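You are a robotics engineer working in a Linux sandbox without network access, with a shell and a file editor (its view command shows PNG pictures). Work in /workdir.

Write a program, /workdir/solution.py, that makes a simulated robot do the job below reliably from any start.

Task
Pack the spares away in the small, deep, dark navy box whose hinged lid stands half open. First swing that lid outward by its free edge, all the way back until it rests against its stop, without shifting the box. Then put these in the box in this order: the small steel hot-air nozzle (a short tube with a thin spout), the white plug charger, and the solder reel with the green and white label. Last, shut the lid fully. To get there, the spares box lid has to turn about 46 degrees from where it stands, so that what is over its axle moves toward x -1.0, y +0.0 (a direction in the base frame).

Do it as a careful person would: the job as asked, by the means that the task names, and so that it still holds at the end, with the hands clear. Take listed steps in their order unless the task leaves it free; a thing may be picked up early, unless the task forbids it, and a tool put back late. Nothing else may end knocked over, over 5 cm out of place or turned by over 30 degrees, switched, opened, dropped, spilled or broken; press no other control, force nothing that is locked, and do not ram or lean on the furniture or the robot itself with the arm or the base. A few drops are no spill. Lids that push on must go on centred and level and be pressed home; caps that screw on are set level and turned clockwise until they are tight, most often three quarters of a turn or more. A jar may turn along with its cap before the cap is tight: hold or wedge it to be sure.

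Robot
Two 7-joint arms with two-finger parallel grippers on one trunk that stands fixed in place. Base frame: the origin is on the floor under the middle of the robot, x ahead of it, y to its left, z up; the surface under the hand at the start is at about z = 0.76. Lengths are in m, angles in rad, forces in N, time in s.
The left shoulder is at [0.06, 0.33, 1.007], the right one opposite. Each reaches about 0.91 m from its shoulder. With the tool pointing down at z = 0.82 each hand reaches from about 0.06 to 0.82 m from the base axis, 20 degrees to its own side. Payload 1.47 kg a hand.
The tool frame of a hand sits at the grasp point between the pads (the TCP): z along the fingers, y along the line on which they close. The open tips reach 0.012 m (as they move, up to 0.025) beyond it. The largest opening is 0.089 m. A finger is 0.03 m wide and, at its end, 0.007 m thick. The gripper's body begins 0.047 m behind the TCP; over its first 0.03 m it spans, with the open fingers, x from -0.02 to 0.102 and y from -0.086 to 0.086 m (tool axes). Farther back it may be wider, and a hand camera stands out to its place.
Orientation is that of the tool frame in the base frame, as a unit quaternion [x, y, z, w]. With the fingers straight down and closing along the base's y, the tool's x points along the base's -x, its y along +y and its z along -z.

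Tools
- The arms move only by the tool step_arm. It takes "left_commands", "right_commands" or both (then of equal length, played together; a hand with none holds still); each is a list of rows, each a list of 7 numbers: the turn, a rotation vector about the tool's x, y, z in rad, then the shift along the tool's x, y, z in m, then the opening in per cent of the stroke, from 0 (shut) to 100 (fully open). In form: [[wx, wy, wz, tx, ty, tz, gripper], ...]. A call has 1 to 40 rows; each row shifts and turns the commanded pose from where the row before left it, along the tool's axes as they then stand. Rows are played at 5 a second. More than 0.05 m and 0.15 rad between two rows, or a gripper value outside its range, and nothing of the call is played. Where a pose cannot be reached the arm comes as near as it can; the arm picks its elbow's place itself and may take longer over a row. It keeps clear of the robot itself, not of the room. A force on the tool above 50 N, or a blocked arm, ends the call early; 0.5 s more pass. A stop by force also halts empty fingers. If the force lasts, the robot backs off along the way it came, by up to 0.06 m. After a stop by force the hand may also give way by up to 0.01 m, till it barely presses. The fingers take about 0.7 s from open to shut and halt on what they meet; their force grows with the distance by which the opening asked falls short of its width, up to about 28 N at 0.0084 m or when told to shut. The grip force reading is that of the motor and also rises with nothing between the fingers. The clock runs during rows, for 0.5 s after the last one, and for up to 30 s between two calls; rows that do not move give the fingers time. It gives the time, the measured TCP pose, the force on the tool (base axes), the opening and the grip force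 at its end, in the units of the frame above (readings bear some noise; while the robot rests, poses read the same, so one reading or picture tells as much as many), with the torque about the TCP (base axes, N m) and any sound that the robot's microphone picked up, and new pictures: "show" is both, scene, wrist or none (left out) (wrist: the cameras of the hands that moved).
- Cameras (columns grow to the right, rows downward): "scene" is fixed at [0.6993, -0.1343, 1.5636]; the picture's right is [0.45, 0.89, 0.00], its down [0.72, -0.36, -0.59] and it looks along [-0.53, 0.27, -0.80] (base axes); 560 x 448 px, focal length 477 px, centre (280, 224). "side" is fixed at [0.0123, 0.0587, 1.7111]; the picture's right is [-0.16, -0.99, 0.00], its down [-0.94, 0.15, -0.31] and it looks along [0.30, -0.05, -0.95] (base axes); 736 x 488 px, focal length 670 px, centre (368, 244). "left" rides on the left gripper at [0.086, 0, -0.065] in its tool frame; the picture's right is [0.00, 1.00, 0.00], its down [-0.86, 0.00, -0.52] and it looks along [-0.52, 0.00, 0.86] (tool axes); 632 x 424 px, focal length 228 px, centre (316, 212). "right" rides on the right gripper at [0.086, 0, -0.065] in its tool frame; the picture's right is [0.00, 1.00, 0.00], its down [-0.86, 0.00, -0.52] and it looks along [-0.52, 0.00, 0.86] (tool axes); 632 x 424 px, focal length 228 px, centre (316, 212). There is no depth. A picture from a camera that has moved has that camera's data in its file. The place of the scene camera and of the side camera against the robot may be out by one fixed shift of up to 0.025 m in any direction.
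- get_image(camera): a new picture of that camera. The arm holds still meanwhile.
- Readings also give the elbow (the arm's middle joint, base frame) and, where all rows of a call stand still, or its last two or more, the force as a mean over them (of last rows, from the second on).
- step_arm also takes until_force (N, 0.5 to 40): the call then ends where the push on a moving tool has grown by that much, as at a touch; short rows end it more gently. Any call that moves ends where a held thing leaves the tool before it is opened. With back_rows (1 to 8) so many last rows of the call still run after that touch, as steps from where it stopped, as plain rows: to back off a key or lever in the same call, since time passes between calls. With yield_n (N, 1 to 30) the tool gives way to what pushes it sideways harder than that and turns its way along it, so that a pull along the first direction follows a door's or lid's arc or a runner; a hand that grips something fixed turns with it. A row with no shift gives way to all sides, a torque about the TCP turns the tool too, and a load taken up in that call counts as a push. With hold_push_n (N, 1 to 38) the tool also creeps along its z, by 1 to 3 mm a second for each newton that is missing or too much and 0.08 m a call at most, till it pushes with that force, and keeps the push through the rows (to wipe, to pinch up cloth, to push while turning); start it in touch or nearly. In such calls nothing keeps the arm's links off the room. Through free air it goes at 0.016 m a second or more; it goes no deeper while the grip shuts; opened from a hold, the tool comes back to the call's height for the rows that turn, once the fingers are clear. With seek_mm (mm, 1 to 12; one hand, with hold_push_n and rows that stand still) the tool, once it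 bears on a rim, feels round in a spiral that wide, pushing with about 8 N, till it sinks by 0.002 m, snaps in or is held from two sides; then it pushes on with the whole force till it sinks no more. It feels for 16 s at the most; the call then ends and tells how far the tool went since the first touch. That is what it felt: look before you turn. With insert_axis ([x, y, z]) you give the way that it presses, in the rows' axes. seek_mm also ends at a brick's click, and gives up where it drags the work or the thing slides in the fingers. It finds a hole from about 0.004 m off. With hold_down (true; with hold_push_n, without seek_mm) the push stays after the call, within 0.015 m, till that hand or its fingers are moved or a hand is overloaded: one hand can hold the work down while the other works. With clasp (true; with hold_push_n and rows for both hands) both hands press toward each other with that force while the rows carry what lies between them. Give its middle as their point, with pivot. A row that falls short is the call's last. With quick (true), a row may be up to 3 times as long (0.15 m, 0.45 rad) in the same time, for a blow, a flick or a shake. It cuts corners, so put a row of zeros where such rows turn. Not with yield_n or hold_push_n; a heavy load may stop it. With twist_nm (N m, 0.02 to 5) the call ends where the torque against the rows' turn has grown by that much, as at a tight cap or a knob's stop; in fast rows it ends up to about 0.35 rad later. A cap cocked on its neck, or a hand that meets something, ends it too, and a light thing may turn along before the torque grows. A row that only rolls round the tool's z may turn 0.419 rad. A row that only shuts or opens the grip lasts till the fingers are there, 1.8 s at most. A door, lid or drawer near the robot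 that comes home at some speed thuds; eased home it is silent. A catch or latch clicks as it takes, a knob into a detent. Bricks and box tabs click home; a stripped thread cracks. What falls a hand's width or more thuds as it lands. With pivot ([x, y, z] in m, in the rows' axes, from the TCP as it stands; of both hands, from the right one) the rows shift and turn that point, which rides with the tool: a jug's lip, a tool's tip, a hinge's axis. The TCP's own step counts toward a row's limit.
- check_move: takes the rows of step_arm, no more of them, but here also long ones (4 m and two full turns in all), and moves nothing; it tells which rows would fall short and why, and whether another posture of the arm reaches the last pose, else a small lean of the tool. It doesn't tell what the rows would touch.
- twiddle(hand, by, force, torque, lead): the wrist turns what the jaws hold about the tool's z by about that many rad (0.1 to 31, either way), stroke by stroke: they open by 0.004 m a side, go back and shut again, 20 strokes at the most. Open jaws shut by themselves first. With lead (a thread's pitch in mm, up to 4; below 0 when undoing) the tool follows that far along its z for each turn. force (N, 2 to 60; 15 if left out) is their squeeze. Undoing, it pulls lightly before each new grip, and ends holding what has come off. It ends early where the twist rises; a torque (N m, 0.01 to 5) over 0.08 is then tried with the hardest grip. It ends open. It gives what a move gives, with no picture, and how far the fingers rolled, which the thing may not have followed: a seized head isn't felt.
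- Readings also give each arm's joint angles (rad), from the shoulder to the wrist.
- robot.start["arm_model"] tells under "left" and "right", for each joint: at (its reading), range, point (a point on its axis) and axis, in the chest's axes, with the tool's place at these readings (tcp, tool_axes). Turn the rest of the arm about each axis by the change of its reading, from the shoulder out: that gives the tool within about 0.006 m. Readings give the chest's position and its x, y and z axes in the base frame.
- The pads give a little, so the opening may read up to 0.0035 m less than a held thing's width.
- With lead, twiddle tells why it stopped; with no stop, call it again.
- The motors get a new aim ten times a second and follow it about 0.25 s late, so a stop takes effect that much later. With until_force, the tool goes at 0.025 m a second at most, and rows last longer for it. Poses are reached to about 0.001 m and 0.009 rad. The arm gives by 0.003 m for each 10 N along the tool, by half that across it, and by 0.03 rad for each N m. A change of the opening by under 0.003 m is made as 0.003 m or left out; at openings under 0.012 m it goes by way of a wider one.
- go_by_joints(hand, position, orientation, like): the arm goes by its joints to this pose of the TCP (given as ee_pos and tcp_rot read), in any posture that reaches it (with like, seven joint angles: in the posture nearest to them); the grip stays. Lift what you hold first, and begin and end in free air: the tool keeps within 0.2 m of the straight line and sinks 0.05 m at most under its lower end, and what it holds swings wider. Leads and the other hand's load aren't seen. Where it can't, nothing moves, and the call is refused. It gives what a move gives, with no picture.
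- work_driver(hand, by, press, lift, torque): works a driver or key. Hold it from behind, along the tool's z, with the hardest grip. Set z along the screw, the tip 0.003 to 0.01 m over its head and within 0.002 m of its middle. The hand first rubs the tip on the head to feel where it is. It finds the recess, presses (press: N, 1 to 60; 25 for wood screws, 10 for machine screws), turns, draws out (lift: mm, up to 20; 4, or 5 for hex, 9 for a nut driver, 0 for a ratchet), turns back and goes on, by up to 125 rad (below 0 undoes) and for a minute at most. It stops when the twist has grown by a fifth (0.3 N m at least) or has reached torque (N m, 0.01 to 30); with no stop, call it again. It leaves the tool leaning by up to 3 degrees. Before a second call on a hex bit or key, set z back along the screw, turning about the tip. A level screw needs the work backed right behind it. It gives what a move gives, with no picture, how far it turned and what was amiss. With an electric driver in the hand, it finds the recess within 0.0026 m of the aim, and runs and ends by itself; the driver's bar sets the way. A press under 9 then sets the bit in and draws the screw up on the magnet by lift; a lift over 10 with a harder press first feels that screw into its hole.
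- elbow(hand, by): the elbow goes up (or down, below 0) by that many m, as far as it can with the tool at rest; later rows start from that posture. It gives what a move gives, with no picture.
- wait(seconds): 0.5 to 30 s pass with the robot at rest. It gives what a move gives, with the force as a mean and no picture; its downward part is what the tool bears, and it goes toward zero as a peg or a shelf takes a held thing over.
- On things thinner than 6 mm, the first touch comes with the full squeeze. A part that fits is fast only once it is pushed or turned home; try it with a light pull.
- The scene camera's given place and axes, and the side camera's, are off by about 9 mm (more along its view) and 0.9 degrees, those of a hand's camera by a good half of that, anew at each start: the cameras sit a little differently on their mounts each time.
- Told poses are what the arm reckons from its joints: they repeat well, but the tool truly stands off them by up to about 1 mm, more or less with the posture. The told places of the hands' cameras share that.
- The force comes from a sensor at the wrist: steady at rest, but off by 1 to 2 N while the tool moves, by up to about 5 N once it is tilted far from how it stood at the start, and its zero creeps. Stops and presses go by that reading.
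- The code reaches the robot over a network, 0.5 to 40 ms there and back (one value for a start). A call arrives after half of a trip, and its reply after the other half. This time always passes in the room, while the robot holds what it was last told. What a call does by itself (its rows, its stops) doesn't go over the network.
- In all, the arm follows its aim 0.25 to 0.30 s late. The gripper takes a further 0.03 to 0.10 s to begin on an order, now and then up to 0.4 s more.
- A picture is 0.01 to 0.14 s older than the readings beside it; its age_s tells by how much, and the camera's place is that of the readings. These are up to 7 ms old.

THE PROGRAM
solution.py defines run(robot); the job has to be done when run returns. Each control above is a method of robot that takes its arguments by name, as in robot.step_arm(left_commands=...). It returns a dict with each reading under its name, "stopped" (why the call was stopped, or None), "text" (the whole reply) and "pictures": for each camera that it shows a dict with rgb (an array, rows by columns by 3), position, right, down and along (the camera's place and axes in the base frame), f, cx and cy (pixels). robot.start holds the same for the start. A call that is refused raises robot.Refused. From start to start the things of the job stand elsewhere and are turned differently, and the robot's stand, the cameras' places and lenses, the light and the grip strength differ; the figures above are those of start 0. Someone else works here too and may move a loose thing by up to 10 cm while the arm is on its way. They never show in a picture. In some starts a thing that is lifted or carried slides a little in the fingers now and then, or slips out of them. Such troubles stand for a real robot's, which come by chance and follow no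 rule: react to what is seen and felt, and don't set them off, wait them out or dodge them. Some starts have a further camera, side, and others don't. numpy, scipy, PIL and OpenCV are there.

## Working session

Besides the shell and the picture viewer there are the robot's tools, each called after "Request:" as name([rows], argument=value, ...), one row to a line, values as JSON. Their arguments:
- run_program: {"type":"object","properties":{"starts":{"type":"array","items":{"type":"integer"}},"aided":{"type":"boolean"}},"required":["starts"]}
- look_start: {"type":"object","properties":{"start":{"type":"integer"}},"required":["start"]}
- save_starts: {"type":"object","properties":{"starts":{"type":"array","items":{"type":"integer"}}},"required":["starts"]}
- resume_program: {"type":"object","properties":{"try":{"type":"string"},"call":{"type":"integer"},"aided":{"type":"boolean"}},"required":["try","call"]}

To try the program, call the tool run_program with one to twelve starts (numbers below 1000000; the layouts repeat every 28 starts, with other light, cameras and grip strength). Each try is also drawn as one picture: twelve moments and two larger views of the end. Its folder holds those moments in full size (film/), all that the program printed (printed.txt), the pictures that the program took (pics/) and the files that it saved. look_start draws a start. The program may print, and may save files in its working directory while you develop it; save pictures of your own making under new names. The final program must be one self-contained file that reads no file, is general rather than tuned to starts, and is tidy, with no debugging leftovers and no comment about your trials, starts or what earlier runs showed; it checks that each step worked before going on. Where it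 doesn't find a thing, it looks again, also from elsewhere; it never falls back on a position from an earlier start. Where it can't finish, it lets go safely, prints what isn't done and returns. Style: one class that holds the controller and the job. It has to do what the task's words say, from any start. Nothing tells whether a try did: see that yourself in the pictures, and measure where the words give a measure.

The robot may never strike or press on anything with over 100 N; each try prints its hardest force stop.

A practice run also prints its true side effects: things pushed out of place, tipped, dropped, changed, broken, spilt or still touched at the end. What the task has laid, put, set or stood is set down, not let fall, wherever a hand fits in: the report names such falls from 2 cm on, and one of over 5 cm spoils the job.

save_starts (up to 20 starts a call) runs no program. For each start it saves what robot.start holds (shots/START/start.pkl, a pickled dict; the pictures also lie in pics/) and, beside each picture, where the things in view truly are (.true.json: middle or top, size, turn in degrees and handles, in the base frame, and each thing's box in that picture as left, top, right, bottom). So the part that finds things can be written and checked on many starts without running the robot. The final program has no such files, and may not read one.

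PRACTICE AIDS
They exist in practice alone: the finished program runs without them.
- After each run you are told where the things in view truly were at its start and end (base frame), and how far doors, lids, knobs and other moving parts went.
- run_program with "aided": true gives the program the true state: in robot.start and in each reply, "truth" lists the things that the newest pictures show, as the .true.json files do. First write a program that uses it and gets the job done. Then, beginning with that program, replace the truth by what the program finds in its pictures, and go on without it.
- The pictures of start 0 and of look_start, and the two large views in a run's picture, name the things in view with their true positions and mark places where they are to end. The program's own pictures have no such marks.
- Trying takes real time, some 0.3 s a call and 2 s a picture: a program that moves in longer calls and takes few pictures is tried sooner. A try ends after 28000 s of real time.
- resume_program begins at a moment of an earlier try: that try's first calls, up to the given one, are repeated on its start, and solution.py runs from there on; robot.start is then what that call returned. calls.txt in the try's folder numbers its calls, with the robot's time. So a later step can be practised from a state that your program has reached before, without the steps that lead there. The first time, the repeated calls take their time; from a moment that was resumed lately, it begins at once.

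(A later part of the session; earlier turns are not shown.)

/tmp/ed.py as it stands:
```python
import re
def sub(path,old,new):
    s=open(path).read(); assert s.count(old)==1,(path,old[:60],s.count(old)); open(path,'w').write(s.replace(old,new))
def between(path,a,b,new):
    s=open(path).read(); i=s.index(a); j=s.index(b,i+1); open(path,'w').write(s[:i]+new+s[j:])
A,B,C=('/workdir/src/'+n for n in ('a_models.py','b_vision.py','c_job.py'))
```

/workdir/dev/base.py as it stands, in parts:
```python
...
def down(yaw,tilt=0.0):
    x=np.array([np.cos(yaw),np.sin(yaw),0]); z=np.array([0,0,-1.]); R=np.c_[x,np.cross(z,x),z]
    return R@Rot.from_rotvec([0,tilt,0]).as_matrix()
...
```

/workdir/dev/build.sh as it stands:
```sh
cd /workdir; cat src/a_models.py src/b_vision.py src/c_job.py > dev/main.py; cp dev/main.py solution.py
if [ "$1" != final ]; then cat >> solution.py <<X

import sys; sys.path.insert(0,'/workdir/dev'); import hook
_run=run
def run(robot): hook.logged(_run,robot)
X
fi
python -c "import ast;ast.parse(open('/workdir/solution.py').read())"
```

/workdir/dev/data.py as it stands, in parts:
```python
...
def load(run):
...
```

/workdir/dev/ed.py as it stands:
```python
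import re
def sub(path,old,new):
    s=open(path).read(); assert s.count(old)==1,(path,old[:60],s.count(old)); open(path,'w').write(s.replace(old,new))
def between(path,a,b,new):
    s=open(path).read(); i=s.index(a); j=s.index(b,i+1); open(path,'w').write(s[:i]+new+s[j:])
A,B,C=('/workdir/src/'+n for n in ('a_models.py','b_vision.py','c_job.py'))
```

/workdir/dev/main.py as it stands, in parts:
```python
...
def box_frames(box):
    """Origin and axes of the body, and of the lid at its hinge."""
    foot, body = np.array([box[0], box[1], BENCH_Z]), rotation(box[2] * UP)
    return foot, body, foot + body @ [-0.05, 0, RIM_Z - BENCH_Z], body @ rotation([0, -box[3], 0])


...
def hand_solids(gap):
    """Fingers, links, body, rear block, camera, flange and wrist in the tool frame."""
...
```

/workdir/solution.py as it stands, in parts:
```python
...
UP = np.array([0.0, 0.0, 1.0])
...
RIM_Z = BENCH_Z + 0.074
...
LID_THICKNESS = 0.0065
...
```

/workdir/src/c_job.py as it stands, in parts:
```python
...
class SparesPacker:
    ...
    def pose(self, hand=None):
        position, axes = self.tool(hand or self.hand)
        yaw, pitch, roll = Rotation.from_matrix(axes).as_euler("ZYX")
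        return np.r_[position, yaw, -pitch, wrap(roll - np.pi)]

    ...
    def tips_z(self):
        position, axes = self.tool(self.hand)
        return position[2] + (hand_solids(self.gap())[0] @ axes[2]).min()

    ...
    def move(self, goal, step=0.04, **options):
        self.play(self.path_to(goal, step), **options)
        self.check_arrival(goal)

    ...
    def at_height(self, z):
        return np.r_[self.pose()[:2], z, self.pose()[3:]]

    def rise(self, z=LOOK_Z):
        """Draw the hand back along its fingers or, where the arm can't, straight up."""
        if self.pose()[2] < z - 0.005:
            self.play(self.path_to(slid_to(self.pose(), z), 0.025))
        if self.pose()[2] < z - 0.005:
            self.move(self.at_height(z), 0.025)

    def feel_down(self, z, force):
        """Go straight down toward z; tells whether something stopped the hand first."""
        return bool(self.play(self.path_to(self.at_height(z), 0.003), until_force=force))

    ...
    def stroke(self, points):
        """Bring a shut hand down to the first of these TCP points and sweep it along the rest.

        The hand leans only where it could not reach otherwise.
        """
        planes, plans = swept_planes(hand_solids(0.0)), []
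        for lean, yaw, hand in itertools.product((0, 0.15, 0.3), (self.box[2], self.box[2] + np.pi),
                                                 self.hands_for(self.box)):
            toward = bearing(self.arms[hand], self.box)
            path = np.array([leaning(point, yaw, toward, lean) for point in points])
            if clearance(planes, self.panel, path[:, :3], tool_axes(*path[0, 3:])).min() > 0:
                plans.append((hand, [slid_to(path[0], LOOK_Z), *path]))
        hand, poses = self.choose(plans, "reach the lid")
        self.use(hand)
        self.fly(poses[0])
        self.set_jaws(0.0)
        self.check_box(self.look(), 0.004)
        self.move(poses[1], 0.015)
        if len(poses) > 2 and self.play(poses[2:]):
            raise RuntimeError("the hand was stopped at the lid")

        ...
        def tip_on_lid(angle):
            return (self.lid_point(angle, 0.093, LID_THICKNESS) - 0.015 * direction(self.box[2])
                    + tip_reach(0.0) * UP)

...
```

Request:
run_program(starts=[13,40,54,52], aided=true)

```text
start 13: the program ran to its end; ended at 488 s after 290 calls; force stops 0; side effects: none; picture: runs/030_start13/film.png
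truly, at the start (base frame, m): spares box lid middle [0.617, 0.042, 0.877], turned to 53.8 degrees (shut 0.0, open 100.0); spare hot-air nozzle middle [0.494, 0.21, 0.777], turned -105.0 degrees; navy spares box middle [0.634, 0.027, 0.797], turned 49.0 degrees; plug charger middle [0.701, 0.228, 0.772], turned 39.0 degrees; solder reel middle [0.701, -0.204, 0.772], turned 103.0 degrees
truly, at the end (base frame, m): spares box lid middle [0.636, 0.026, 0.838], turned to -0.0 degrees (shut 0.0, open 100.0); spare hot-air nozzle middle [0.623, -0.009, 0.781], turned -147.0 degrees; navy spares box middle [0.636, 0.026, 0.797], turned 49.0 degrees; plug charger middle [0.635, 0.039, 0.776], turned 99.0 degrees; solder reel middle [0.638, 0.028, 0.8], turned -111.0 degrees
truly, parts that move: spares box lid turns from 0 (shut) to 100 (open) degrees: 53.8 at the start, -0 to 100 on the way, -0 at the end; tool case lid turns from 0 (shut) to 105 (open) degrees: -0 at the start, -0 to -0 on the way, -0 at the end; iron power switch turns from -12 (shut) to 12 (open) degrees: -12 at the start, -12 to -12 on the way, -12 at the end; side cutters arm turns from 0 (shut) to 26 (open) degrees: -0 at the start, -0 to -0 on the way, -0 at the end; iron temperature knob turns from 0 (shut) to 270 (open) degrees: 0 at the start, 0 to 0 on the way, 0 at the end
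Setback (pack the nozzle): the nozzle is not in the box yet
Setback (pack the charger): the charger seemed to have moved
Setback (pack the charger): the charger is not in the box yet
Setback (pack the reel): the reel is not in the box yet

start 40: the program ran to its end; ended at 474 s after 276 calls; force stops 0; side effects: none; picture: runs/030_start40/film.png
truly, at the start (base frame, m): spares box lid middle [0.499, 0.07, 0.877], turned to 53.8 degrees (shut 0.0, open 100.0); spare hot-air nozzle middle [0.293, 0.044, 0.777], turned 140.0 degrees; navy spares box middle [0.477, 0.065, 0.797], turned -77.0 degrees; plug charger middle [0.31, 0.162, 0.772], turned 125.0 degrees; solder reel middle [0.258, -0.083, 0.772], turned -79.0 degrees; soldering station plug middle [0.59, -0.242, 0.91], turned 0.0 degrees; soldering station cord middle [0.571, -0.279, 0.795]
truly, at the end (base frame, m): spares box lid middle [0.478, 0.064, 0.838], turned to -0.0 degrees (shut 0.0, open 100.0); spare hot-air nozzle middle [0.458, 0.095, 0.781], turned 155.0 degrees; navy spares box middle [0.479, 0.065, 0.797], turned -77.0 degrees; plug charger middle [0.49, 0.059, 0.776], turned -27.0 degrees; solder reel middle [0.48, 0.064, 0.8], turned -56.0 degrees; soldering station middle [0.566, -0.405, 0.802], turned 90.0 degrees; soldering station plug middle [0.59, -0.242, 0.91], turned 0.0 degrees; brass wool tip cleaner middle [0.55, -0.505, 0.778], turned 90.0 degrees; soldering station cord middle [0.571, -0.279, 0.795]
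truly, parts that move: spares box lid turns from 0 (shut) to 100 (open) degrees: 53.8 at the start, -0 to 100 on the way, -0 at the end; tool case lid turns from 0 (shut) to 105 (open) degrees: -0 at the start, -0 to -0 on the way, -0 at the end; side cutters arm turns from 0 (shut) to 26 (open) degrees: -0 at the start, -0 to -0 on the way, -0 at the end; iron power switch turns from -12 (shut) to 12 (open) degrees: -12 at the start, -12 to -12 on the way, -12 at the end; iron temperature knob turns from 0 (shut) to 270 (open) degrees: 0 at the start, 0 to 0 on the way, 0 at the end
Setback (pack the nozzle): the nozzle is not in the box yet
Setback (pack the charger): the box seemed to have moved
Setback (pack the charger): the charger is not in the box yet
Setback (pack the reel): the reel is not in the box yet

start 54: the program ran to its end; ended at 497 s after 299 calls; force stops 0; side effects: none; picture: runs/030_start54/film.png
truly, at the start (base frame, m): spares box lid middle [0.436, -0.085, 0.877], turned to 53.8 degrees (shut 0.0, open 100.0); spare hot-air nozzle middle [0.456, 0.068, 0.777], turned 18.0 degrees; navy spares box middle [0.445, -0.064, 0.797], turned 157.0 degrees; plug charger middle [0.396, 0.059, 0.772], turned -111.0 degrees; solder reel middle [0.256, 0.011, 0.772], turned -143.0 degrees; soldering station plug middle [0.59, -0.242, 0.91], turned 0.0 degrees; orange keypad flex middle [0.586, 0.159, 0.753], turned 162.0 degrees; opened phone housing middle [0.59, 0.18, 0.753], turned 170.0 degrees; soldering station cord middle [0.571, -0.279, 0.795]
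truly, at the end (base frame, m): spares box lid middle [0.445, -0.064, 0.84], turned to 2.6 degrees (shut 0.0, open 100.0); spare hot-air nozzle middle [0.417, -0.038, 0.781], turned -169.0 degrees; navy spares box middle [0.445, -0.064, 0.797], turned 158.0 degrees; plug charger middle [0.45, -0.076, 0.776], turned -72.0 degrees; solder reel middle [0.446, -0.064, 0.8], turned -165.0 degrees; soldering station middle [0.566, -0.405, 0.802], turned 90.0 degrees; soldering station plug middle [0.59, -0.242, 0.91], turned 0.0 degrees; brass wool tip cleaner middle [0.55, -0.505, 0.778], turned 90.0 degrees; soldering station cord middle [0.571, -0.279, 0.795]
truly, parts that move: spares box lid turns from 0 (shut) to 100 (open) degrees: 53.8 at the start, 2.5 to 100 on the way, 2.6 at the end; tool case lid turns from 0 (shut) to 105 (open) degrees: -0 at the start, -0 to -0 on the way, -0 at the end; side cutters arm turns from 0 (shut) to 26 (open) degrees: -0 at the start, -0 to -0 on the way, -0 at the end; iron power switch turns from -12 (shut) to 12 (open) degrees: -12 at the start, -12 to -12 on the way, -12 at the end
Setback (pack the nozzle): the box seemed to have moved
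Setback (pack the nozzle): the nozzle is not in the box yet
Setback (pack the charger): the charger is not in the box yet
Setback (pack the reel): the box seemed to have moved
Setback (pack the reel): the reel is not in the box yet

start 52: the program ran to its end; ended at 540 s after 313 calls; force stops 0; side effects: none; picture: runs/030_start52/film.png
truly, at the start (base frame, m): spares box lid middle [0.45, 0.051, 0.877], turned to 53.8 degrees (shut 0.0, open 100.0); spare hot-air nozzle middle [0.542, 0.164, 0.777], turned -137.0 degrees; navy spares box middle [0.473, 0.049, 0.797], turned 86.0 degrees; plug charger middle [0.326, 0.14, 0.772], turned 95.0 degrees; solder reel middle [0.369, -0.2, 0.772], turned 6.0 degrees; soldering station plug middle [0.64, -0.292, 0.91], turned 0.0 degrees
truly, at the end (base frame, m): spares box lid middle [0.476, 0.047, 0.838], turned to -0.0 degrees (shut 0.0, open 100.0); spare hot-air nozzle middle [0.488, 0.01, 0.781], turned -142.0 degrees; navy spares box middle [0.475, 0.047, 0.797], turned 86.0 degrees; plug charger middle [0.467, 0.057, 0.776], turned 136.0 degrees; solder reel middle [0.477, 0.048, 0.8], turned -29.0 degrees; soldering station plug middle [0.64, -0.292, 0.91], turned 0.0 degrees; soldering station middle [0.616, -0.455, 0.802], turned 90.0 degrees; brass wool tip cleaner middle [0.6, -0.555, 0.778], turned 90.0 degrees
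truly, parts that move: spares box lid turns from 0 (shut) to 100 (open) degrees: 53.8 at the start, -0 to 100 on the way, -0 at the end; tool case lid turns from 0 (shut) to 105 (open) degrees: -0 at the start, -0 to -0 on the way, -0 at the end; iron power switch turns from -12 (shut) to 12 (open) degrees: -12 at the start, -12 to -12 on the way, -12 at the end; iron temperature knob turns from 0 (shut) to 270 (open) degrees: 0 at the start, 0 to 0 on the way, 0 at the end
Setback (pack the nozzle): the nozzle is not in the box yet
Setback (pack the charger): the box seemed to have moved
Setback (pack the charger): the charger is not in the box yet
Setback (pack the reel): the reel is not in the box yet
Setback (pack the reel): the box seemed to have moved
```

```bash
cd /workdir; python - <<'E'
import sys,pickle,glob,numpy as np
sys.path.insert(0,'dev'); import main as M
from scipy.spatial.transform import Rotation as R
for d in sorted(glob.glob('runs/030_*')):
    start,calls=pickle.load(open(d+'/calls.pkl','rb')); out=[]
    for n,kw,o in calls[-14:]:
        if n=='step_arm' and 'until_force' in kw:
            h=[k for k in kw if k.endswith('_commands')][0].split('_')[0]; A=R.from_quat(o[h+'_tcp_rot']).as_matrix()
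            P=np.array(o[h+'_ee_pos'])+M.hand_solids(0)[0]@A.T; k=P[:,2].argmin(); b=o['snap']['box']; f,body,hinge,_=M.box_frames(b)
            out.append('F%d z%.1f r%.0f u%.0f%s'%(kw['until_force'],1e3*(P[k,2]-.8405),*(1e3*(P[k]-hinge)@body)[:2],'*'*('click' in o['text'])))
    print(d[-7:],' | '.join(out))
E
python dev/rep.py -v 030 | grep -o -E "^030_start[0-9]+|BOX[0-9]+@[0-9]+[a-z_+]*" | tr '\n' ' '
```

```text
start13 F10 z3.2 r65 u-7 | F3 z3.3 r65 u-7 | F20 z1.1 r68 u-7* | F3 z0.5 r68 u-7
start40 F10 z-0.9 r92 u-6* | F3 z-0.9 r92 u-7
start52 F10 z2.9 r65 u6 | F3 z3.1 r64 u7 | F20 z0.6 r65 u6* | F3 z0.4 r64 u7
start54 F10 z2.8 r64 u6 | F3 z3.0 r65 u7
030_start13 BOX1@30open_lid+stroke 030_start40 030_start52 030_start54 
```

```bash
cd /workdir; cat > /tmp/e18.py <<'E'
import sys; sys.path.insert(0,'/workdir/dev')
from ed import *
between(C,'''        self.stroke([tip_on_lid(0) + 0.02 * UP])''','''    # ------------------------------------------------------------ the spares''','''        self.stroke([tip_on_lid(0) + 0.02 * UP])
        self.press_home()

    def press_home(self):
        """Press ever harder until the catch clicks, then feel whether the lid stays down."""
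        shut = RIM_Z + LID_THICKNESS + self.pose()[2] - self.tips_z()
        for force in (10, 20, 30, 40):
            self.feel_down(shut - 0.025, force)
            clicked = "click" in self.state["text"]
            self.move(self.at_height(shut + 0.01), 0.005)
            if clicked:
                break
        stays_down = self.feel_down(shut - 0.004, 3) and self.pose()[2] < shut + 0.0025
        self.rise()
        if not stays_down:
            raise RuntimeError("the lid does not go home")

''')
E
python /tmp/e18.py; grep -n "def shut_lid" -A32 src/c_job.py; sh dev/build.sh; sed -i 's/(0, 0.15, 0.3)/(0.3,)/' solution.py
```

```text
623:    def shut_lid(self):
624-        """Swing the lid down from behind, then press its free edge home past the catch."""
625-        def tip_on_lid(angle):
626-            return (self.lid_point(angle, 0.093, LID_THICKNESS) - 0.015 * direction(self.box[2])
627-                    + tip_reach(0.0) * UP)
628-
629-        if self.box[3] > np.radians(10):
630-            arc = [tip_on_lid(angle) for angle in np.linspace(self.box[3], np.radians(12), 30)]
631-            self.stroke([arc[0] - 0.014 * direction(self.box[2]) + 0.004 * UP, *arc])
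632-            self.observe(self.box)
633-            if self.box[3] > np.radians(10):
634-                raise RuntimeError("the lid is still up")
635-        self.stroke([tip_on_lid(0) + 0.02 * UP])
636-        self.press_home()
637-
638-    def press_home(self):
639-        """Press ever harder until the catch clicks, then feel whether the lid stays down."""
640-        shut = RIM_Z + LID_THICKNESS + self.pose()[2] - self.tips_z()
641-        for force in (10, 20, 30, 40):
642-            self.feel_down(shut - 0.025, force)
643-            clicked = "click" in self.state["text"]
644-            self.move(self.at_height(shut + 0.01), 0.005)
645-            if clicked:
646-                break
647-        stays_down = self.feel_down(shut - 0.004, 3) and self.pose()[2] < shut + 0.0025
648-        self.rise()
649-        if not stays_down:
650-            raise RuntimeError("the lid does not go home")
651-
652-    # ------------------------------------------------------------ the spares
653-
654-    def pack(self, name):
655-        if not self.held:
```

Request:
run_program(starts=[54,52], aided=true)

```text
start 54: the program ran to its end; ended at 289 s after 175 calls; force stops 0; side effects: none; picture: runs/031_start54/film.png
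truly, at the start (base frame, m): spares box lid middle [0.436, -0.085, 0.877], turned to 53.8 degrees (shut 0.0, open 100.0); spare hot-air nozzle middle [0.456, 0.068, 0.777], turned 18.0 degrees; navy spares box middle [0.445, -0.064, 0.797], turned 157.0 degrees; plug charger middle [0.396, 0.059, 0.772], turned -111.0 degrees; solder reel middle [0.256, 0.011, 0.772], turned -143.0 degrees; soldering station plug middle [0.59, -0.242, 0.91], turned 0.0 degrees; orange keypad flex middle [0.586, 0.159, 0.753], turned 162.0 degrees; opened phone housing middle [0.59, 0.18, 0.753], turned 170.0 degrees; soldering station cord middle [0.571, -0.279, 0.795]
truly, at the end (base frame, m): spares box lid middle [0.451, -0.059, 0.838], turned to -0.0 degrees (shut 0.0, open 100.0); spare hot-air nozzle middle [0.488, -0.061, 0.781], turned -169.0 degrees; navy spares box middle [0.451, -0.06, 0.797], turned 157.0 degrees; plug charger middle [0.44, -0.066, 0.776], turned -153.0 degrees; solder reel middle [0.451, -0.06, 0.8], turned -166.0 degrees; soldering station middle [0.566, -0.405, 0.802], turned 90.0 degrees; soldering station plug middle [0.59, -0.242, 0.91], turned 0.0 degrees; brass wool tip cleaner middle [0.55, -0.505, 0.778], turned 90.0 degrees; soldering station cord middle [0.571, -0.279, 0.795]
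truly, parts that move: spares box lid turns from 0 (shut) to 100 (open) degrees: 53.8 at the start, -0 to 100 on the way, -0 at the end; tool case lid turns from 0 (shut) to 105 (open) degrees: -0 at the start, -0 to -0 on the way, -0 at the end; side cutters arm turns from 0 (shut) to 26 (open) degrees: -0 at the start, -0 to -0 on the way, -0 at the end; iron power switch turns from -12 (shut) to 12 (open) degrees: -12 at the start, -12 to -12 on the way, -12 at the end
Setback (pack the charger): the charger seemed to have moved

start 52: the program ran to its end; ended at 292 s after 173 calls; force stops 0; side effects: none; picture: runs/031_start52/film.png
truly, at the start (base frame, m): spares box lid middle [0.45, 0.051, 0.877], turned to 53.8 degrees (shut 0.0, open 100.0); spare hot-air nozzle middle [0.542, 0.164, 0.777], turned -137.0 degrees; navy spares box middle [0.473, 0.049, 0.797], turned 86.0 degrees; plug charger middle [0.326, 0.14, 0.772], turned 95.0 degrees; solder reel middle [0.369, -0.2, 0.772], turned 6.0 degrees; soldering station plug middle [0.64, -0.292, 0.91], turned 0.0 degrees
truly, at the end (base frame, m): spares box lid middle [0.477, 0.052, 0.838], turned to -0.0 degrees (shut 0.0, open 100.0); spare hot-air nozzle middle [0.493, 0.086, 0.781], turned -141.0 degrees; navy spares box middle [0.476, 0.052, 0.797], turned 86.0 degrees; plug charger middle [0.467, 0.042, 0.776], turned -144.0 degrees; solder reel middle [0.476, 0.049, 0.8], turned 33.0 degrees; soldering station plug middle [0.64, -0.292, 0.91], turned 0.0 degrees; soldering station middle [0.616, -0.455, 0.802], turned 90.0 degrees; brass wool tip cleaner middle [0.6, -0.555, 0.778], turned 90.0 degrees
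truly, parts that move: spares box lid turns from 0 (shut) to 100 (open) degrees: 53.8 at the start, -0 to 100 on the way, -0 at the end; tool case lid turns from 0 (shut) to 105 (open) degrees: -0 at the start, -0 to -0 on the way, -0 at the end; iron power switch turns from -12 (shut) to 12 (open) degrees: -12 at the start, -12 to -12 on the way, -12 at the end; iron temperature knob turns from 0 (shut) to 270 (open) degrees: 0 at the start, 0 to 0 on the way, 0 at the end
Setback (pack the nozzle): the box seemed to have moved
```

```bash
cd /workdir; python dev/rep.py -v 031 | grep -o -E "^031_start[0-9]+|BOX[0-9]+@[0-9]+[a-z_+]*|F[0-9]+:[-0-9.]+\*?" | tr '\n' ' '; echo; python - <<'E'
import pickle,glob,numpy as np
for d in sorted(glob.glob('runs/031_*'))+sorted(glob.glob('runs/029_*'))[:12]:
    start,calls=pickle.load(open(d+'/calls.pkl','rb'))
    B=[t['centre'] for n,kw,o in calls if n=='get_image' for t in o['truth'] if t['name']=='navy spares box']
    print(d[-11:],(1e3*(np.array(B[-1])-B[0]))[:2].round(),end='; ')
E
```

```text
031_start52 F10:6.2 F20:4.2* F3:3.9 031_start54 F10:6.9 F20:7.3 F30:4.2* F3:4.7 
031_start52 [0. 0.]; 031_start54 [ 0. -1.]; 029_start37 [ 0. -1.]; 029_start42 [ 0. -1.]; 029_start46 [0. 0.]; 029_start48 [ 0. -1.]; 029_start49 [-1. -1.]; 029_start50 [1. 1.]; 029_start51 [0. 0.]; 029_start52 [-1.  0.]; 029_start53 [0. 1.]; 029_start54 [-1. -1.]; 029_start55 [0. 0.]; 029_start56 [0. 0.]; 
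```

```bash
cd /workdir; sed -i 's/for force in (10, 20, 30, 40):/for force in (20, 30, 40):/' src/c_job.py; sh dev/build.sh final; rm -rf bak/src_032; cp -r src bak/src_032; cp solution.py bak/solution_032.py; grep -n -E "hook|truth|open\(|pickle|/workdir" solution.py; md5sum solution.py
```

```text
dfaf8649a126003649f0ad20bdc013f3  solution.py
```

Request:
run_program(starts=[57,58,59,60,61,62,63,64,65,66,67,68])

```text
start 57: the program ran to its end; ended at 255 s after 144 calls; force stops 0; side effects: none; picture: runs/032_start57/film.png
truly, at the start (base frame, m): spares box lid middle [0.371, 0.04, 0.877], turned to 53.8 degrees (shut 0.0, open 100.0); spare hot-air nozzle middle [0.431, 0.119, 0.777], turned 12.0 degrees; navy spares box middle [0.376, 0.018, 0.797], turned 12.0 degrees; plug charger middle [0.358, 0.126, 0.772], turned -141.0 degrees; solder reel middle [0.342, -0.085, 0.772], turned -112.0 degrees; soldering station plug middle [0.64, -0.242, 0.91], turned 0.0 degrees; soldering station cord middle [0.621, -0.279, 0.795]
truly, at the end (base frame, m): spares box lid middle [0.377, 0.017, 0.838], turned to -0.0 degrees (shut 0.0, open 100.0); spare hot-air nozzle middle [0.363, -0.018, 0.781], turned 177.0 degrees; navy spares box middle [0.377, 0.018, 0.797], turned 12.0 degrees; plug charger middle [0.387, 0.03, 0.776], turned 61.0 degrees; solder reel middle [0.382, 0.019, 0.8], turned -101.0 degrees
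truly, parts that move: spares box lid turns from 0 (shut) to 100 (open) degrees: 53.8 at the start, -0 to 100 on the way, -0 at the end; tool case lid turns from 0 (shut) to 105 (open) degrees: -0 at the start, -0 to -0 on the way, -0 at the end; iron power switch turns from -12 (shut) to 12 (open) degrees: -12 at the start, -12 to -12 on the way, -12 at the end
Done: find the box
Done: open the lid
Done: pack the nozzle
Done: pack the charger
Done: pack the reel
Done: shut the lid

start 58: the program ran to its end; ended at 261 s after 146 calls; force stops 0; side effects: none; picture: runs/032_start58/film.png
truly, at the start (base frame, m): spares box lid middle [0.437, -0.004, 0.877], turned to 53.8 degrees (shut 0.0, open 100.0); spare hot-air nozzle middle [0.423, 0.221, 0.777], turned 100.0 degrees; navy spares box middle [0.425, -0.023, 0.797], turned -32.0 degrees; plug charger middle [0.419, 0.132, 0.772], turned 116.0 degrees; solder reel middle [0.253, -0.06, 0.772], turned 41.0 degrees; soldering station plug middle [0.59, -0.242, 0.91], turned 0.0 degrees; soldering station cord middle [0.571, -0.279, 0.795]; orange keypad flex middle [0.586, 0.159, 0.753], turned 162.0 degrees; opened phone housing middle [0.59, 0.18, 0.753], turned 170.0 degrees; soldering station middle [0.566, -0.405, 0.802], turned 90.0 degrees; iron power switch middle [0.626, -0.369, 0.812], turned to -12.0 degrees (shut -12.0, open 12.0)
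truly, at the end (base frame, m): spares box lid middle [0.427, -0.025, 0.838], turned to -0.0 degrees (shut 0.0, open 100.0); spare hot-air nozzle middle [0.389, -0.016, 0.781], turned 87.0 degrees; navy spares box middle [0.427, -0.024, 0.797], turned -31.0 degrees; plug charger middle [0.424, -0.027, 0.776], turned -153.0 degrees; solder reel middle [0.431, -0.022, 0.8], turned 58.0 degrees; soldering station middle [0.566, -0.405, 0.802], turned 90.0 degrees; soldering station plug middle [0.59, -0.242, 0.91], turned 0.0 degrees; brass wool tip cleaner middle [0.55, -0.505, 0.778], turned 90.0 degrees; iron power switch middle [0.626, -0.369, 0.812], turned to -12.0 degrees (shut -12.0, open 12.0); soldering station cord middle [0.571, -0.279, 0.795]
truly, parts that move: spares box lid turns from 0 (shut) to 100 (open) degrees: 53.8 at the start, -0 to 100 on the way, -0 at the end; iron power switch turns from -12 (shut) to 12 (open) degrees: -12 at the start, -12 to -12 on the way, -12 at the end; tool case lid turns from 0 (shut) to 105 (open) degrees: -0 at the start, -0 to -0 on the way, -0 at the end; iron temperature knob turns from 0 (shut) to 270 (open) degrees: 0 at the start, 0 to 0 on the way, 0 at the end
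Done: find the box
Done: open the lid
Done: pack the nozzle
Done: pack the charger
Done: pack the reel
Done: shut the lid

start 59: the program ran to its end; ended at 256 s after 145 calls; force stops 0; side effects: none; picture: runs/032_start59/film.png
truly, at the start (base frame, m): spares box lid middle [0.481, -0.033, 0.877], turned to 53.8 degrees (shut 0.0, open 100.0); spare hot-air nozzle middle [0.58, -0.002, 0.777], turned -79.0 degrees; navy spares box middle [0.459, -0.039, 0.797], turned -74.0 degrees; plug charger middle [0.42, 0.067, 0.772], turned -180.0 degrees; solder reel middle [0.348, -0.168, 0.772], turned -166.0 degrees; soldering station plug middle [0.64, -0.292, 0.91], turned 0.0 degrees; soldering station cord middle [0.621, -0.329, 0.795]; orange keypad flex middle [0.636, 0.109, 0.753], turned 162.0 degrees; opened phone housing middle [0.64, 0.13, 0.753], turned 170.0 degrees; soldering station middle [0.616, -0.455, 0.802], turned 90.0 degrees
truly, at the end (base frame, m): spares box lid middle [0.461, -0.04, 0.838], turned to -0.0 degrees (shut 0.0, open 100.0); spare hot-air nozzle middle [0.455, -0.079, 0.781], turned -168.0 degrees; navy spares box middle [0.461, -0.04, 0.797], turned -74.0 degrees; plug charger middle [0.465, -0.028, 0.776], turned 56.0 degrees; solder reel middle [0.461, -0.038, 0.8], turned -150.0 degrees; soldering station plug middle [0.64, -0.292, 0.91], turned 0.0 degrees; soldering station middle [0.616, -0.455, 0.802], turned 90.0 degrees
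truly, parts that move: spares box lid turns from 0 (shut) to 100 (open) degrees: 53.8 at the start, -0 to 100 on the way, -0 at the end; tool case lid turns from 0 (shut) to 105 (open) degrees: -0 at the start, -0 to -0 on the way, -0 at the end; iron power switch turns from -12 (shut) to 12 (open) degrees: -12 at the start, -12 to -12 on the way, -12 at the end; side cutters arm turns from 0 (shut) to 26 (open) degrees: -0 at the start, -0 to -0 on the way, -0 at the end
Done: find the box
Done: open the lid
Done: pack the nozzle
Done: pack the charger
Done: pack the reel
Done: shut the lid

start 60: the program ran to its end; ended at 252 s after 145 calls; force stops 0; side effects: none; picture: runs/032_start60/film.png
truly, at the start (base frame, m): spares box lid middle [0.503, 0.142, 0.877], turned to 53.8 degrees (shut 0.0, open 100.0); spare hot-air nozzle middle [0.351, 0.245, 0.777], turned 138.0 degrees; navy spares box middle [0.525, 0.135, 0.797], turned 72.0 degrees; plug charger middle [0.424, 0.192, 0.772], turned 80.0 degrees; solder reel middle [0.384, -0.08, 0.772], turned 93.0 degrees; soldering station cord middle [0.621, -0.279, 0.795]
truly, at the end (base frame, m): spares box lid middle [0.526, 0.135, 0.838], turned to -0.0 degrees (shut 0.0, open 100.0); spare hot-air nozzle middle [0.55, 0.163, 0.781], turned 135.0 degrees; navy spares box middle [0.525, 0.135, 0.797], turned 72.0 degrees; plug charger middle [0.515, 0.129, 0.776], turned -157.0 degrees; solder reel middle [0.525, 0.133, 0.8], turned 119.0 degrees; soldering station middle [0.616, -0.405, 0.802], turned 90.0 degrees; brass wool tip cleaner middle [0.6, -0.505, 0.778], turned 90.0 degrees
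truly, parts that move: spares box lid turns from 0 (shut) to 100 (open) degrees: 53.8 at the start, -0 to 100 on the way, -0 at the end; tool case lid turns from 0 (shut) to 105 (open) degrees: -0 at the start, -0 to -0 on the way, -0 at the end; iron power switch turns from -12 (shut) to 12 (open) degrees: -12 at the start, -12 to -12 on the way, -12 at the end
Done: find the box
Done: open the lid
Done: pack the nozzle
Done: pack the charger
Done: pack the reel
Done: shut the lid

start 61: the program ran to its end; ended at 291 s after 171 calls; force stops 0; side effects: none; picture: runs/032_start61/film.png
truly, at the start (base frame, m): spares box lid middle [0.347, -0.02, 0.877], turned to 53.8 degrees (shut 0.0, open 100.0); spare hot-air nozzle middle [0.447, 0.081, 0.777], turned -115.0 degrees; navy spares box middle [0.339, 0.001, 0.797], turned -160.0 degrees; plug charger middle [0.328, 0.217, 0.772], turned 134.0 degrees; solder reel middle [0.501, -0.104, 0.772], turned 76.0 degrees; soldering station plug middle [0.59, -0.242, 0.91], turned 0.0 degrees; orange keypad flex middle [0.586, 0.159, 0.753], turned 162.0 degrees; opened phone housing middle [0.59, 0.18, 0.753], turned 170.0 degrees; soldering station cord middle [0.571, -0.279, 0.795]
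truly, at the end (base frame, m): spares box lid middle [0.34, 0.002, 0.838], turned to -0.0 degrees (shut 0.0, open 100.0); spare hot-air nozzle middle [0.369, 0.026, 0.781], turned -126.0 degrees; navy spares box middle [0.34, 0.002, 0.797], turned -160.0 degrees; plug charger middle [0.335, -0.01, 0.776], turned -110.0 degrees; solder reel middle [0.339, 0.003, 0.8], turned 95.0 degrees; soldering station middle [0.566, -0.405, 0.802], turned 90.0 degrees; soldering station plug middle [0.59, -0.242, 0.91], turned 0.0 degrees; brass wool tip cleaner middle [0.55, -0.505, 0.778], turned 90.0 degrees; soldering station cord middle [0.571, -0.279, 0.795]
truly, parts that move: spares box lid turns from 0 (shut) to 100 (open) degrees: 53.8 at the start, -0 to 100 on the way, -0 at the end; tool case lid turns from 0 (shut) to 105 (open) degrees: -0 at the start, -0 to -0 on the way, -0 at the end; iron power switch turns from -12 (shut) to 12 (open) degrees: -12 at the start, -12 to -12 on the way, -12 at the end
Done: find the box
Done: open the lid
Setback (pack the nozzle): the nozzle seemed to have moved
Done: pack the nozzle
Done: pack the charger
Done: pack the reel
Done: shut the lid

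start 62: the program ran to its end; ended at 241 s after 143 calls; force stops 0; side effects: none; picture: runs/032_start62/film.png
truly, at the start (base frame, m): spares box lid middle [0.384, -0.086, 0.877], turned to 53.8 degrees (shut 0.0, open 100.0); spare hot-air nozzle middle [0.28, 0.175, 0.777], turned 45.0 degrees; navy spares box middle [0.406, -0.083, 0.797], turned 98.0 degrees; plug charger middle [0.502, 0.167, 0.772], turned 157.0 degrees; solder reel middle [0.293, -0.015, 0.772], turned 141.0 degrees; soldering station plug middle [0.59, -0.242, 0.91], turned 0.0 degrees; soldering station cord middle [0.571, -0.279, 0.795]; soldering station middle [0.566, -0.405, 0.802], turned 90.0 degrees
truly, at the end (base frame, m): spares box lid middle [0.406, -0.082, 0.838], turned to -0.0 degrees (shut 0.0, open 100.0); spare hot-air nozzle middle [0.424, -0.114, 0.781], turned 8.0 degrees; navy spares box middle [0.406, -0.083, 0.797], turned 98.0 degrees; plug charger middle [0.394, -0.075, 0.776], turned 148.0 degrees; solder reel middle [0.407, -0.084, 0.8], turned 92.0 degrees; soldering station middle [0.566, -0.405, 0.802], turned 90.0 degrees; soldering station plug middle [0.59, -0.242, 0.91], turned 0.0 degrees; iron power switch middle [0.625, -0.369, 0.812], turned to -12.0 degrees (shut -12.0, open 12.0); soldering station cord middle [0.571, -0.279, 0.795]
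truly, parts that move: spares box lid turns from 0 (shut) to 100 (open) degrees: 53.8 at the start, -0 to 100 on the way, -0 at the end; iron power switch turns from -12 (shut) to 12 (open) degrees: -12 at the start, -12 to -12 on the way, -12 at the end; tool case lid turns from 0 (shut) to 105 (open) degrees: -0 at the start, -0 to -0 on the way, -0 at the end
Done: find the box
Done: open the lid
Done: pack the nozzle
Done: pack the charger
Done: pack the reel
Done: shut the lid

start 63: the program ran to its end; ended at 293 s after 173 calls; force stops 0; side effects: none; picture: runs/032_start63/film.png
truly, at the start (base frame, m): spares box lid middle [0.387, 0.048, 0.877], turned to 53.8 degrees (shut 0.0, open 100.0); spare hot-air nozzle middle [0.402, 0.222, 0.777], turned 21.0 degrees; navy spares box middle [0.37, 0.033, 0.797], turned -48.0 degrees; plug charger middle [0.501, -0.049, 0.772], turned 69.0 degrees; solder reel middle [0.263, -0.121, 0.772], turned -60.0 degrees; soldering station plug middle [0.59, -0.242, 0.91], turned 0.0 degrees; soldering station cord middle [0.571, -0.279, 0.795]; orange keypad flex middle [0.586, 0.158, 0.753], turned 162.0 degrees; opened phone housing middle [0.59, 0.18, 0.753], turned 170.0 degrees
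truly, at the end (base frame, m): spares box lid middle [0.372, 0.032, 0.838], turned to -0.0 degrees (shut 0.0, open 100.0); spare hot-air nozzle middle [0.386, -0.003, 0.781], turned -13.0 degrees; navy spares box middle [0.372, 0.032, 0.797], turned -47.0 degrees; plug charger middle [0.373, 0.045, 0.776], turned 83.0 degrees; solder reel middle [0.37, 0.033, 0.8], turned -47.0 degrees; soldering station middle [0.566, -0.405, 0.802], turned 90.0 degrees; soldering station plug middle [0.59, -0.242, 0.91], turned 0.0 degrees; brass wool tip cleaner middle [0.55, -0.505, 0.778], turned 90.0 degrees; soldering station cord middle [0.571, -0.279, 0.795]
truly, parts that move: spares box lid turns from 0 (shut) to 100 (open) degrees: 53.8 at the start, -0 to 100 on the way, -0 at the end; tool case lid turns from 0 (shut) to 105 (open) degrees: -0 at the start, -0 to -0 on the way, -0 at the end; iron power switch turns from -12 (shut) to 12 (open) degrees: -12 at the start, -12 to -12 on the way, -12 at the end; side cutters arm turns from 0 (shut) to 26 (open) degrees: -0 at the start, -0 to -0 on the way, -0 at the end; iron temperature knob turns from 0 (shut) to 270 (open) degrees: 0 at the start, 0 to 0 on the way, 0 at the end
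Done: find the box
Done: open the lid
Done: pack the nozzle
Done: pack the charger
Setback (pack the reel): the reel seemed to have moved
Done: pack the reel
Done: shut the lid

start 64: the program ran to its end; ended at 255 s after 146 calls; force stops 0; side effects: none; picture: runs/032_start64/film.png
truly, at the start (base frame, m): spares box lid middle [0.372, 0.015, 0.877], turned to 53.8 degrees (shut 0.0, open 100.0); spare hot-air nozzle middle [0.393, 0.134, 0.777], turned 32.0 degrees; navy spares box middle [0.356, -0.001, 0.797], turned -44.0 degrees; plug charger middle [0.496, 0.125, 0.772], turned -156.0 degrees; solder reel middle [0.433, -0.213, 0.772], turned -101.0 degrees; soldering station plug middle [0.59, -0.292, 0.91], turned 0.0 degrees; soldering station cord middle [0.571, -0.329, 0.795]; orange keypad flex middle [0.586, 0.109, 0.753], turned 162.0 degrees; opened phone housing middle [0.59, 0.13, 0.753], turned 170.0 degrees
truly, at the end (base frame, m): spares box lid middle [0.357, -0.002, 0.838], turned to -0.0 degrees (shut 0.0, open 100.0); spare hot-air nozzle middle [0.373, -0.035, 0.781], turned 154.0 degrees; navy spares box middle [0.358, -0.001, 0.797], turned -44.0 degrees; plug charger middle [0.358, 0.013, 0.776], turned 86.0 degrees; solder reel middle [0.356, 0.0, 0.8], turned -70.0 degrees; soldering station middle [0.566, -0.455, 0.802], turned 90.0 degrees; brass wool tip cleaner middle [0.55, -0.555, 0.778], turned 90.0 degrees; soldering station cord middle [0.571, -0.329, 0.795]
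truly, parts that move: spares box lid turns from 0 (shut) to 100 (open) degrees: 53.8 at the start, -0 to 100 on the way, -0 at the end; tool case lid turns from 0 (shut) to 105 (open) degrees: -0 at the start, -0 to -0 on the way, -0 at the end; iron power switch turns from -12 (shut) to 12 (open) degrees: -12 at the start, -12 to -12 on the way, -12 at the end; iron temperature knob turns from 0 (shut) to 270 (open) degrees: 0 at the start, 0 to 0 on the way, 0 at the end; side cutters arm turns from 0 (shut) to 26 (open) degrees: -0 at the start, -0 to -0 on the way, -0 at the end
Done: find the box
Done: open the lid
Done: pack the nozzle
Done: pack the charger
Done: pack the reel
Done: shut the lid

start 65: the program ran to its end; ended at 255 s after 146 calls; force stops 0; side effects: none; picture: runs/032_start65/film.png
truly, at the start (base frame, m): spares box lid middle [0.4, -0.041, 0.877], turned to 53.8 degrees (shut 0.0, open 100.0); spare hot-air nozzle middle [0.251, -0.073, 0.777], turned -165.0 degrees; navy spares box middle [0.398, -0.018, 0.797], turned -174.0 degrees; plug charger middle [0.287, 0.208, 0.772], turned 140.0 degrees; solder reel middle [0.459, -0.115, 0.772], turned 9.0 degrees; soldering station plug middle [0.54, -0.242, 0.91], turned 0.0 degrees; soldering station cord middle [0.521, -0.279, 0.795]; orange keypad flex middle [0.536, 0.158, 0.753], turned 162.0 degrees; opened phone housing middle [0.54, 0.18, 0.753], turned 170.0 degrees
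truly, at the end (base frame, m): spares box lid middle [0.399, -0.017, 0.838], turned to -0.0 degrees (shut 0.0, open 100.0); spare hot-air nozzle middle [0.433, 0.001, 0.781], turned 171.0 degrees; navy spares box middle [0.399, -0.018, 0.797], turned -174.0 degrees; plug charger middle [0.393, -0.025, 0.776], turned -124.0 degrees; solder reel middle [0.393, -0.022, 0.8], turned -144.0 degrees; soldering station middle [0.516, -0.405, 0.802], turned 90.0 degrees; soldering station plug middle [0.54, -0.242, 0.91], turned 0.0 degrees; brass wool tip cleaner middle [0.5, -0.505, 0.778], turned 90.0 degrees; iron power switch middle [0.575, -0.369, 0.812], turned to -12.0 degrees (shut -12.0, open 12.0); iron temperature knob middle [0.578, -0.429, 0.792], turned to 0.0 degrees (shut 0.0, open 270.0); soldering station cord middle [0.521, -0.279, 0.795]; plywood offcut middle [0.591, -0.548, 0.763], turned 100.0 degrees; soldering iron cord middle [0.567, -0.629, 0.769]
truly, parts that move: spares box lid turns from 0 (shut) to 100 (open) degrees: 53.8 at the start, -0 to 100 on the way, -0 at the end; iron power switch turns from -12 (shut) to 12 (open) degrees: -12 at the start, -12 to -12 on the way, -12 at the end; iron temperature knob turns from 0 (shut) to 270 (open) degrees: 0 at the start, 0 to 0 on the way, 0 at the end; tool case lid turns from 0 (shut) to 105 (open) degrees: -0 at the start, -0 to -0 on the way, -0 at the end; side cutters arm turns from 0 (shut) to 26 (open) degrees: -0 at the start, -0 to -0 on the way, -0 at the end
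Done: find the box
Done: open the lid
Done: pack the nozzle
Done: pack the charger
Done: pack the reel
Done: shut the lid

start 66: the program ran to its end; ended at 339 s after 197 calls; force stops 0; side effects: none; picture: runs/032_start66/film.png
truly, at the start (base frame, m): spares box lid middle [0.376, -0.051, 0.877], turned to 53.8 degrees (shut 0.0, open 100.0); spare hot-air nozzle middle [0.242, 0.233, 0.777], turned 8.0 degrees; navy spares box middle [0.381, -0.029, 0.797], turned 167.0 degrees; plug charger middle [0.508, 0.211, 0.772], turned -48.0 degrees; solder reel middle [0.373, -0.181, 0.772], turned 170.0 degrees; soldering station plug middle [0.59, -0.242, 0.91], turned 0.0 degrees; soldering station cord middle [0.571, -0.279, 0.795]
truly, at the end (base frame, m): spares box lid middle [0.382, -0.028, 0.838], turned to -0.0 degrees (shut 0.0, open 100.0); spare hot-air nozzle middle [0.353, -0.008, 0.781], turned 42.0 degrees; navy spares box middle [0.382, -0.028, 0.797], turned 166.0 degrees; plug charger middle [0.387, -0.04, 0.776], turned -74.0 degrees; solder reel middle [0.384, -0.027, 0.8], turned -23.0 degrees; soldering station middle [0.566, -0.405, 0.802], turned 90.0 degrees; soldering station plug middle [0.59, -0.242, 0.91], turned 0.0 degrees; brass wool tip cleaner middle [0.55, -0.505, 0.778], turned 90.0 degrees; iron power switch middle [0.626, -0.369, 0.812], turned to -12.0 degrees (shut -12.0, open 12.0); iron temperature knob middle [0.628, -0.429, 0.792], turned to 0.0 degrees (shut 0.0, open 270.0); soldering station cord middle [0.571, -0.279, 0.795]
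truly, parts that move: spares box lid turns from 0 (shut) to 100 (open) degrees: 53.8 at the start, -0 to 100 on the way, -0 at the end; iron power switch turns from -12 (shut) to 12 (open) degrees: -12 at the start, -12 to -12 on the way, -12 at the end; iron temperature knob turns from 0 (shut) to 270 (open) degrees: 0 at the start, 0 to 0 on the way, 0 at the end; tool case lid turns from 0 (shut) to 105 (open) degrees: -0 at the start, -0 to -0 on the way, -0 at the end; side cutters arm turns from 0 (shut) to 26 (open) degrees: -0 at the start, -0 to -0 on the way, -0 at the end
Done: find the box
Done: open the lid
Setback (pack the nozzle): the right hand did not get there (out of reach)
Setback (pack the nozzle): the right hand did not get there (out of reach)
Setback (pack the nozzle): the right hand did not get there (out of reach)
Done: pack the nozzle
Done: pack the charger
Done: pack the reel
Done: shut the lid

start 67: the program ran to its end; ended at 231 s after 143 calls; force stops 0; side effects: none; picture: runs/032_start67/film.png
truly, at the start (base frame, m): spares box lid middle [0.275, -0.083, 0.877], turned to 53.8 degrees (shut 0.0, open 100.0); spare hot-air nozzle middle [0.472, 0.158, 0.777], turned 28.0 degrees; navy spares box middle [0.296, -0.074, 0.797], turned 113.0 degrees; plug charger middle [0.316, 0.06, 0.772], turned 172.0 degrees; solder reel middle [0.414, -0.157, 0.772], turned 104.0 degrees; soldering station plug middle [0.59, -0.292, 0.91], turned 0.0 degrees; soldering station cord middle [0.571, -0.329, 0.795]; soldering station middle [0.566, -0.455, 0.802], turned 90.0 degrees; orange keypad flex middle [0.586, 0.109, 0.753], turned 162.0 degrees; opened phone housing middle [0.59, 0.13, 0.753], turned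 170.0 degrees
truly, at the end (base frame, m): spares box lid middle [0.297, -0.073, 0.838], turned to -0.0 degrees (shut 0.0, open 100.0); spare hot-air nozzle middle [0.322, -0.098, 0.781], turned 21.0 degrees; navy spares box middle [0.296, -0.074, 0.797], turned 113.0 degrees; plug charger middle [0.283, -0.067, 0.776], turned 162.0 degrees; solder reel middle [0.297, -0.072, 0.8], turned 127.0 degrees; soldering station plug middle [0.59, -0.292, 0.91], turned 0.0 degrees; soldering station middle [0.566, -0.455, 0.802], turned 90.0 degrees
truly, parts that move: spares box lid turns from 0 (shut) to 100 (open) degrees: 53.8 at the start, -0 to 100 on the way, -0 at the end; tool case lid turns from 0 (shut) to 105 (open) degrees: -0 at the start, -0 to -0 on the way, -0 at the end; iron power switch turns from -12 (shut) to 12 (open) degrees: -12 at the start, -12 to -12 on the way, -12 at the end
Done: find the box
Done: open the lid
Done: pack the nozzle
Done: pack the charger
Done: pack the reel
Done: shut the lid

start 68: the program ran to its end; ended at 239 s after 144 calls; force stops 0; side effects: none; picture: runs/032_start68/film.png
truly, at the start (base frame, m): spares box lid middle [0.499, 0.07, 0.877], turned to 53.8 degrees (shut 0.0, open 100.0); spare hot-air nozzle middle [0.293, 0.044, 0.777], turned 140.0 degrees; navy spares box middle [0.477, 0.065, 0.797], turned -77.0 degrees; plug charger middle [0.31, 0.162, 0.772], turned 125.0 degrees; solder reel middle [0.258, -0.083, 0.772], turned -79.0 degrees; soldering station plug middle [0.59, -0.242, 0.91], turned 0.0 degrees; soldering station cord middle [0.571, -0.279, 0.795]
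truly, at the end (base frame, m): spares box lid middle [0.48, 0.064, 0.838], turned to -0.0 degrees (shut 0.0, open 100.0); spare hot-air nozzle middle [0.475, 0.026, 0.781], turned 154.0 degrees; navy spares box middle [0.481, 0.064, 0.797], turned -77.0 degrees; plug charger middle [0.488, 0.075, 0.776], turned 53.0 degrees; solder reel middle [0.48, 0.065, 0.8], turned -51.0 degrees; soldering station middle [0.566, -0.405, 0.802], turned 90.0 degrees; brass wool tip cleaner middle [0.55, -0.505, 0.778], turned 90.0 degrees; soldering station cord middle [0.571, -0.279, 0.795]
truly, parts that move: spares box lid turns from 0 (shut) to 100 (open) degrees: 53.8 at the start, -0 to 100 on the way, -0 at the end; tool case lid turns from 0 (shut) to 105 (open) degrees: -0 at the start, -0 to -0 on the way, -0 at the end; side cutters arm turns from 0 (shut) to 26 (open) degrees: -0 at the start, -0 to -0 on the way, -0 at the end; iron power switch turns from -12 (shut) to 12 (open) degrees: -12 at the start, -12 to -12 on the way, -12 at the end; iron temperature knob turns from 0 (shut) to 270 (open) degrees: 0 at the start, 0 to 0 on the way, 0 at the end
Done: find the box
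Done: open the lid
Done: pack the nozzle
Done: pack the charger
Done: pack the reel
Done: shut the lid
```

```bash
cd /workdir; md5sum solution.py bak/solution_032.py; ls runs | tail -14; ls runs/032_start66; cat runs/032_start66/printed.txt | head -40
```

```text
dfaf8649a126003649f0ad20bdc013f3  solution.py
dfaf8649a126003649f0ad20bdc013f3  bak/solution_032.py
031_start52
031_start54
032_start57
032_start58
032_start59
032_start60
032_start61
032_start62
032_start63
032_start64
032_start65
032_start66
032_start67
032_start68
calls.txt
film
film.png
pics
printed.txt
solution.py
Done: find the box
Done: open the lid
Setback (pack the nozzle): the right hand did not get there (out of reach)
Setback (pack the nozzle): the right hand did not get there (out of reach)
Setback (pack the nozzle): the right hand did not get there (out of reach)
Done: pack the nozzle
Done: pack the charger
Done: pack the reel
Done: shut the lid
```

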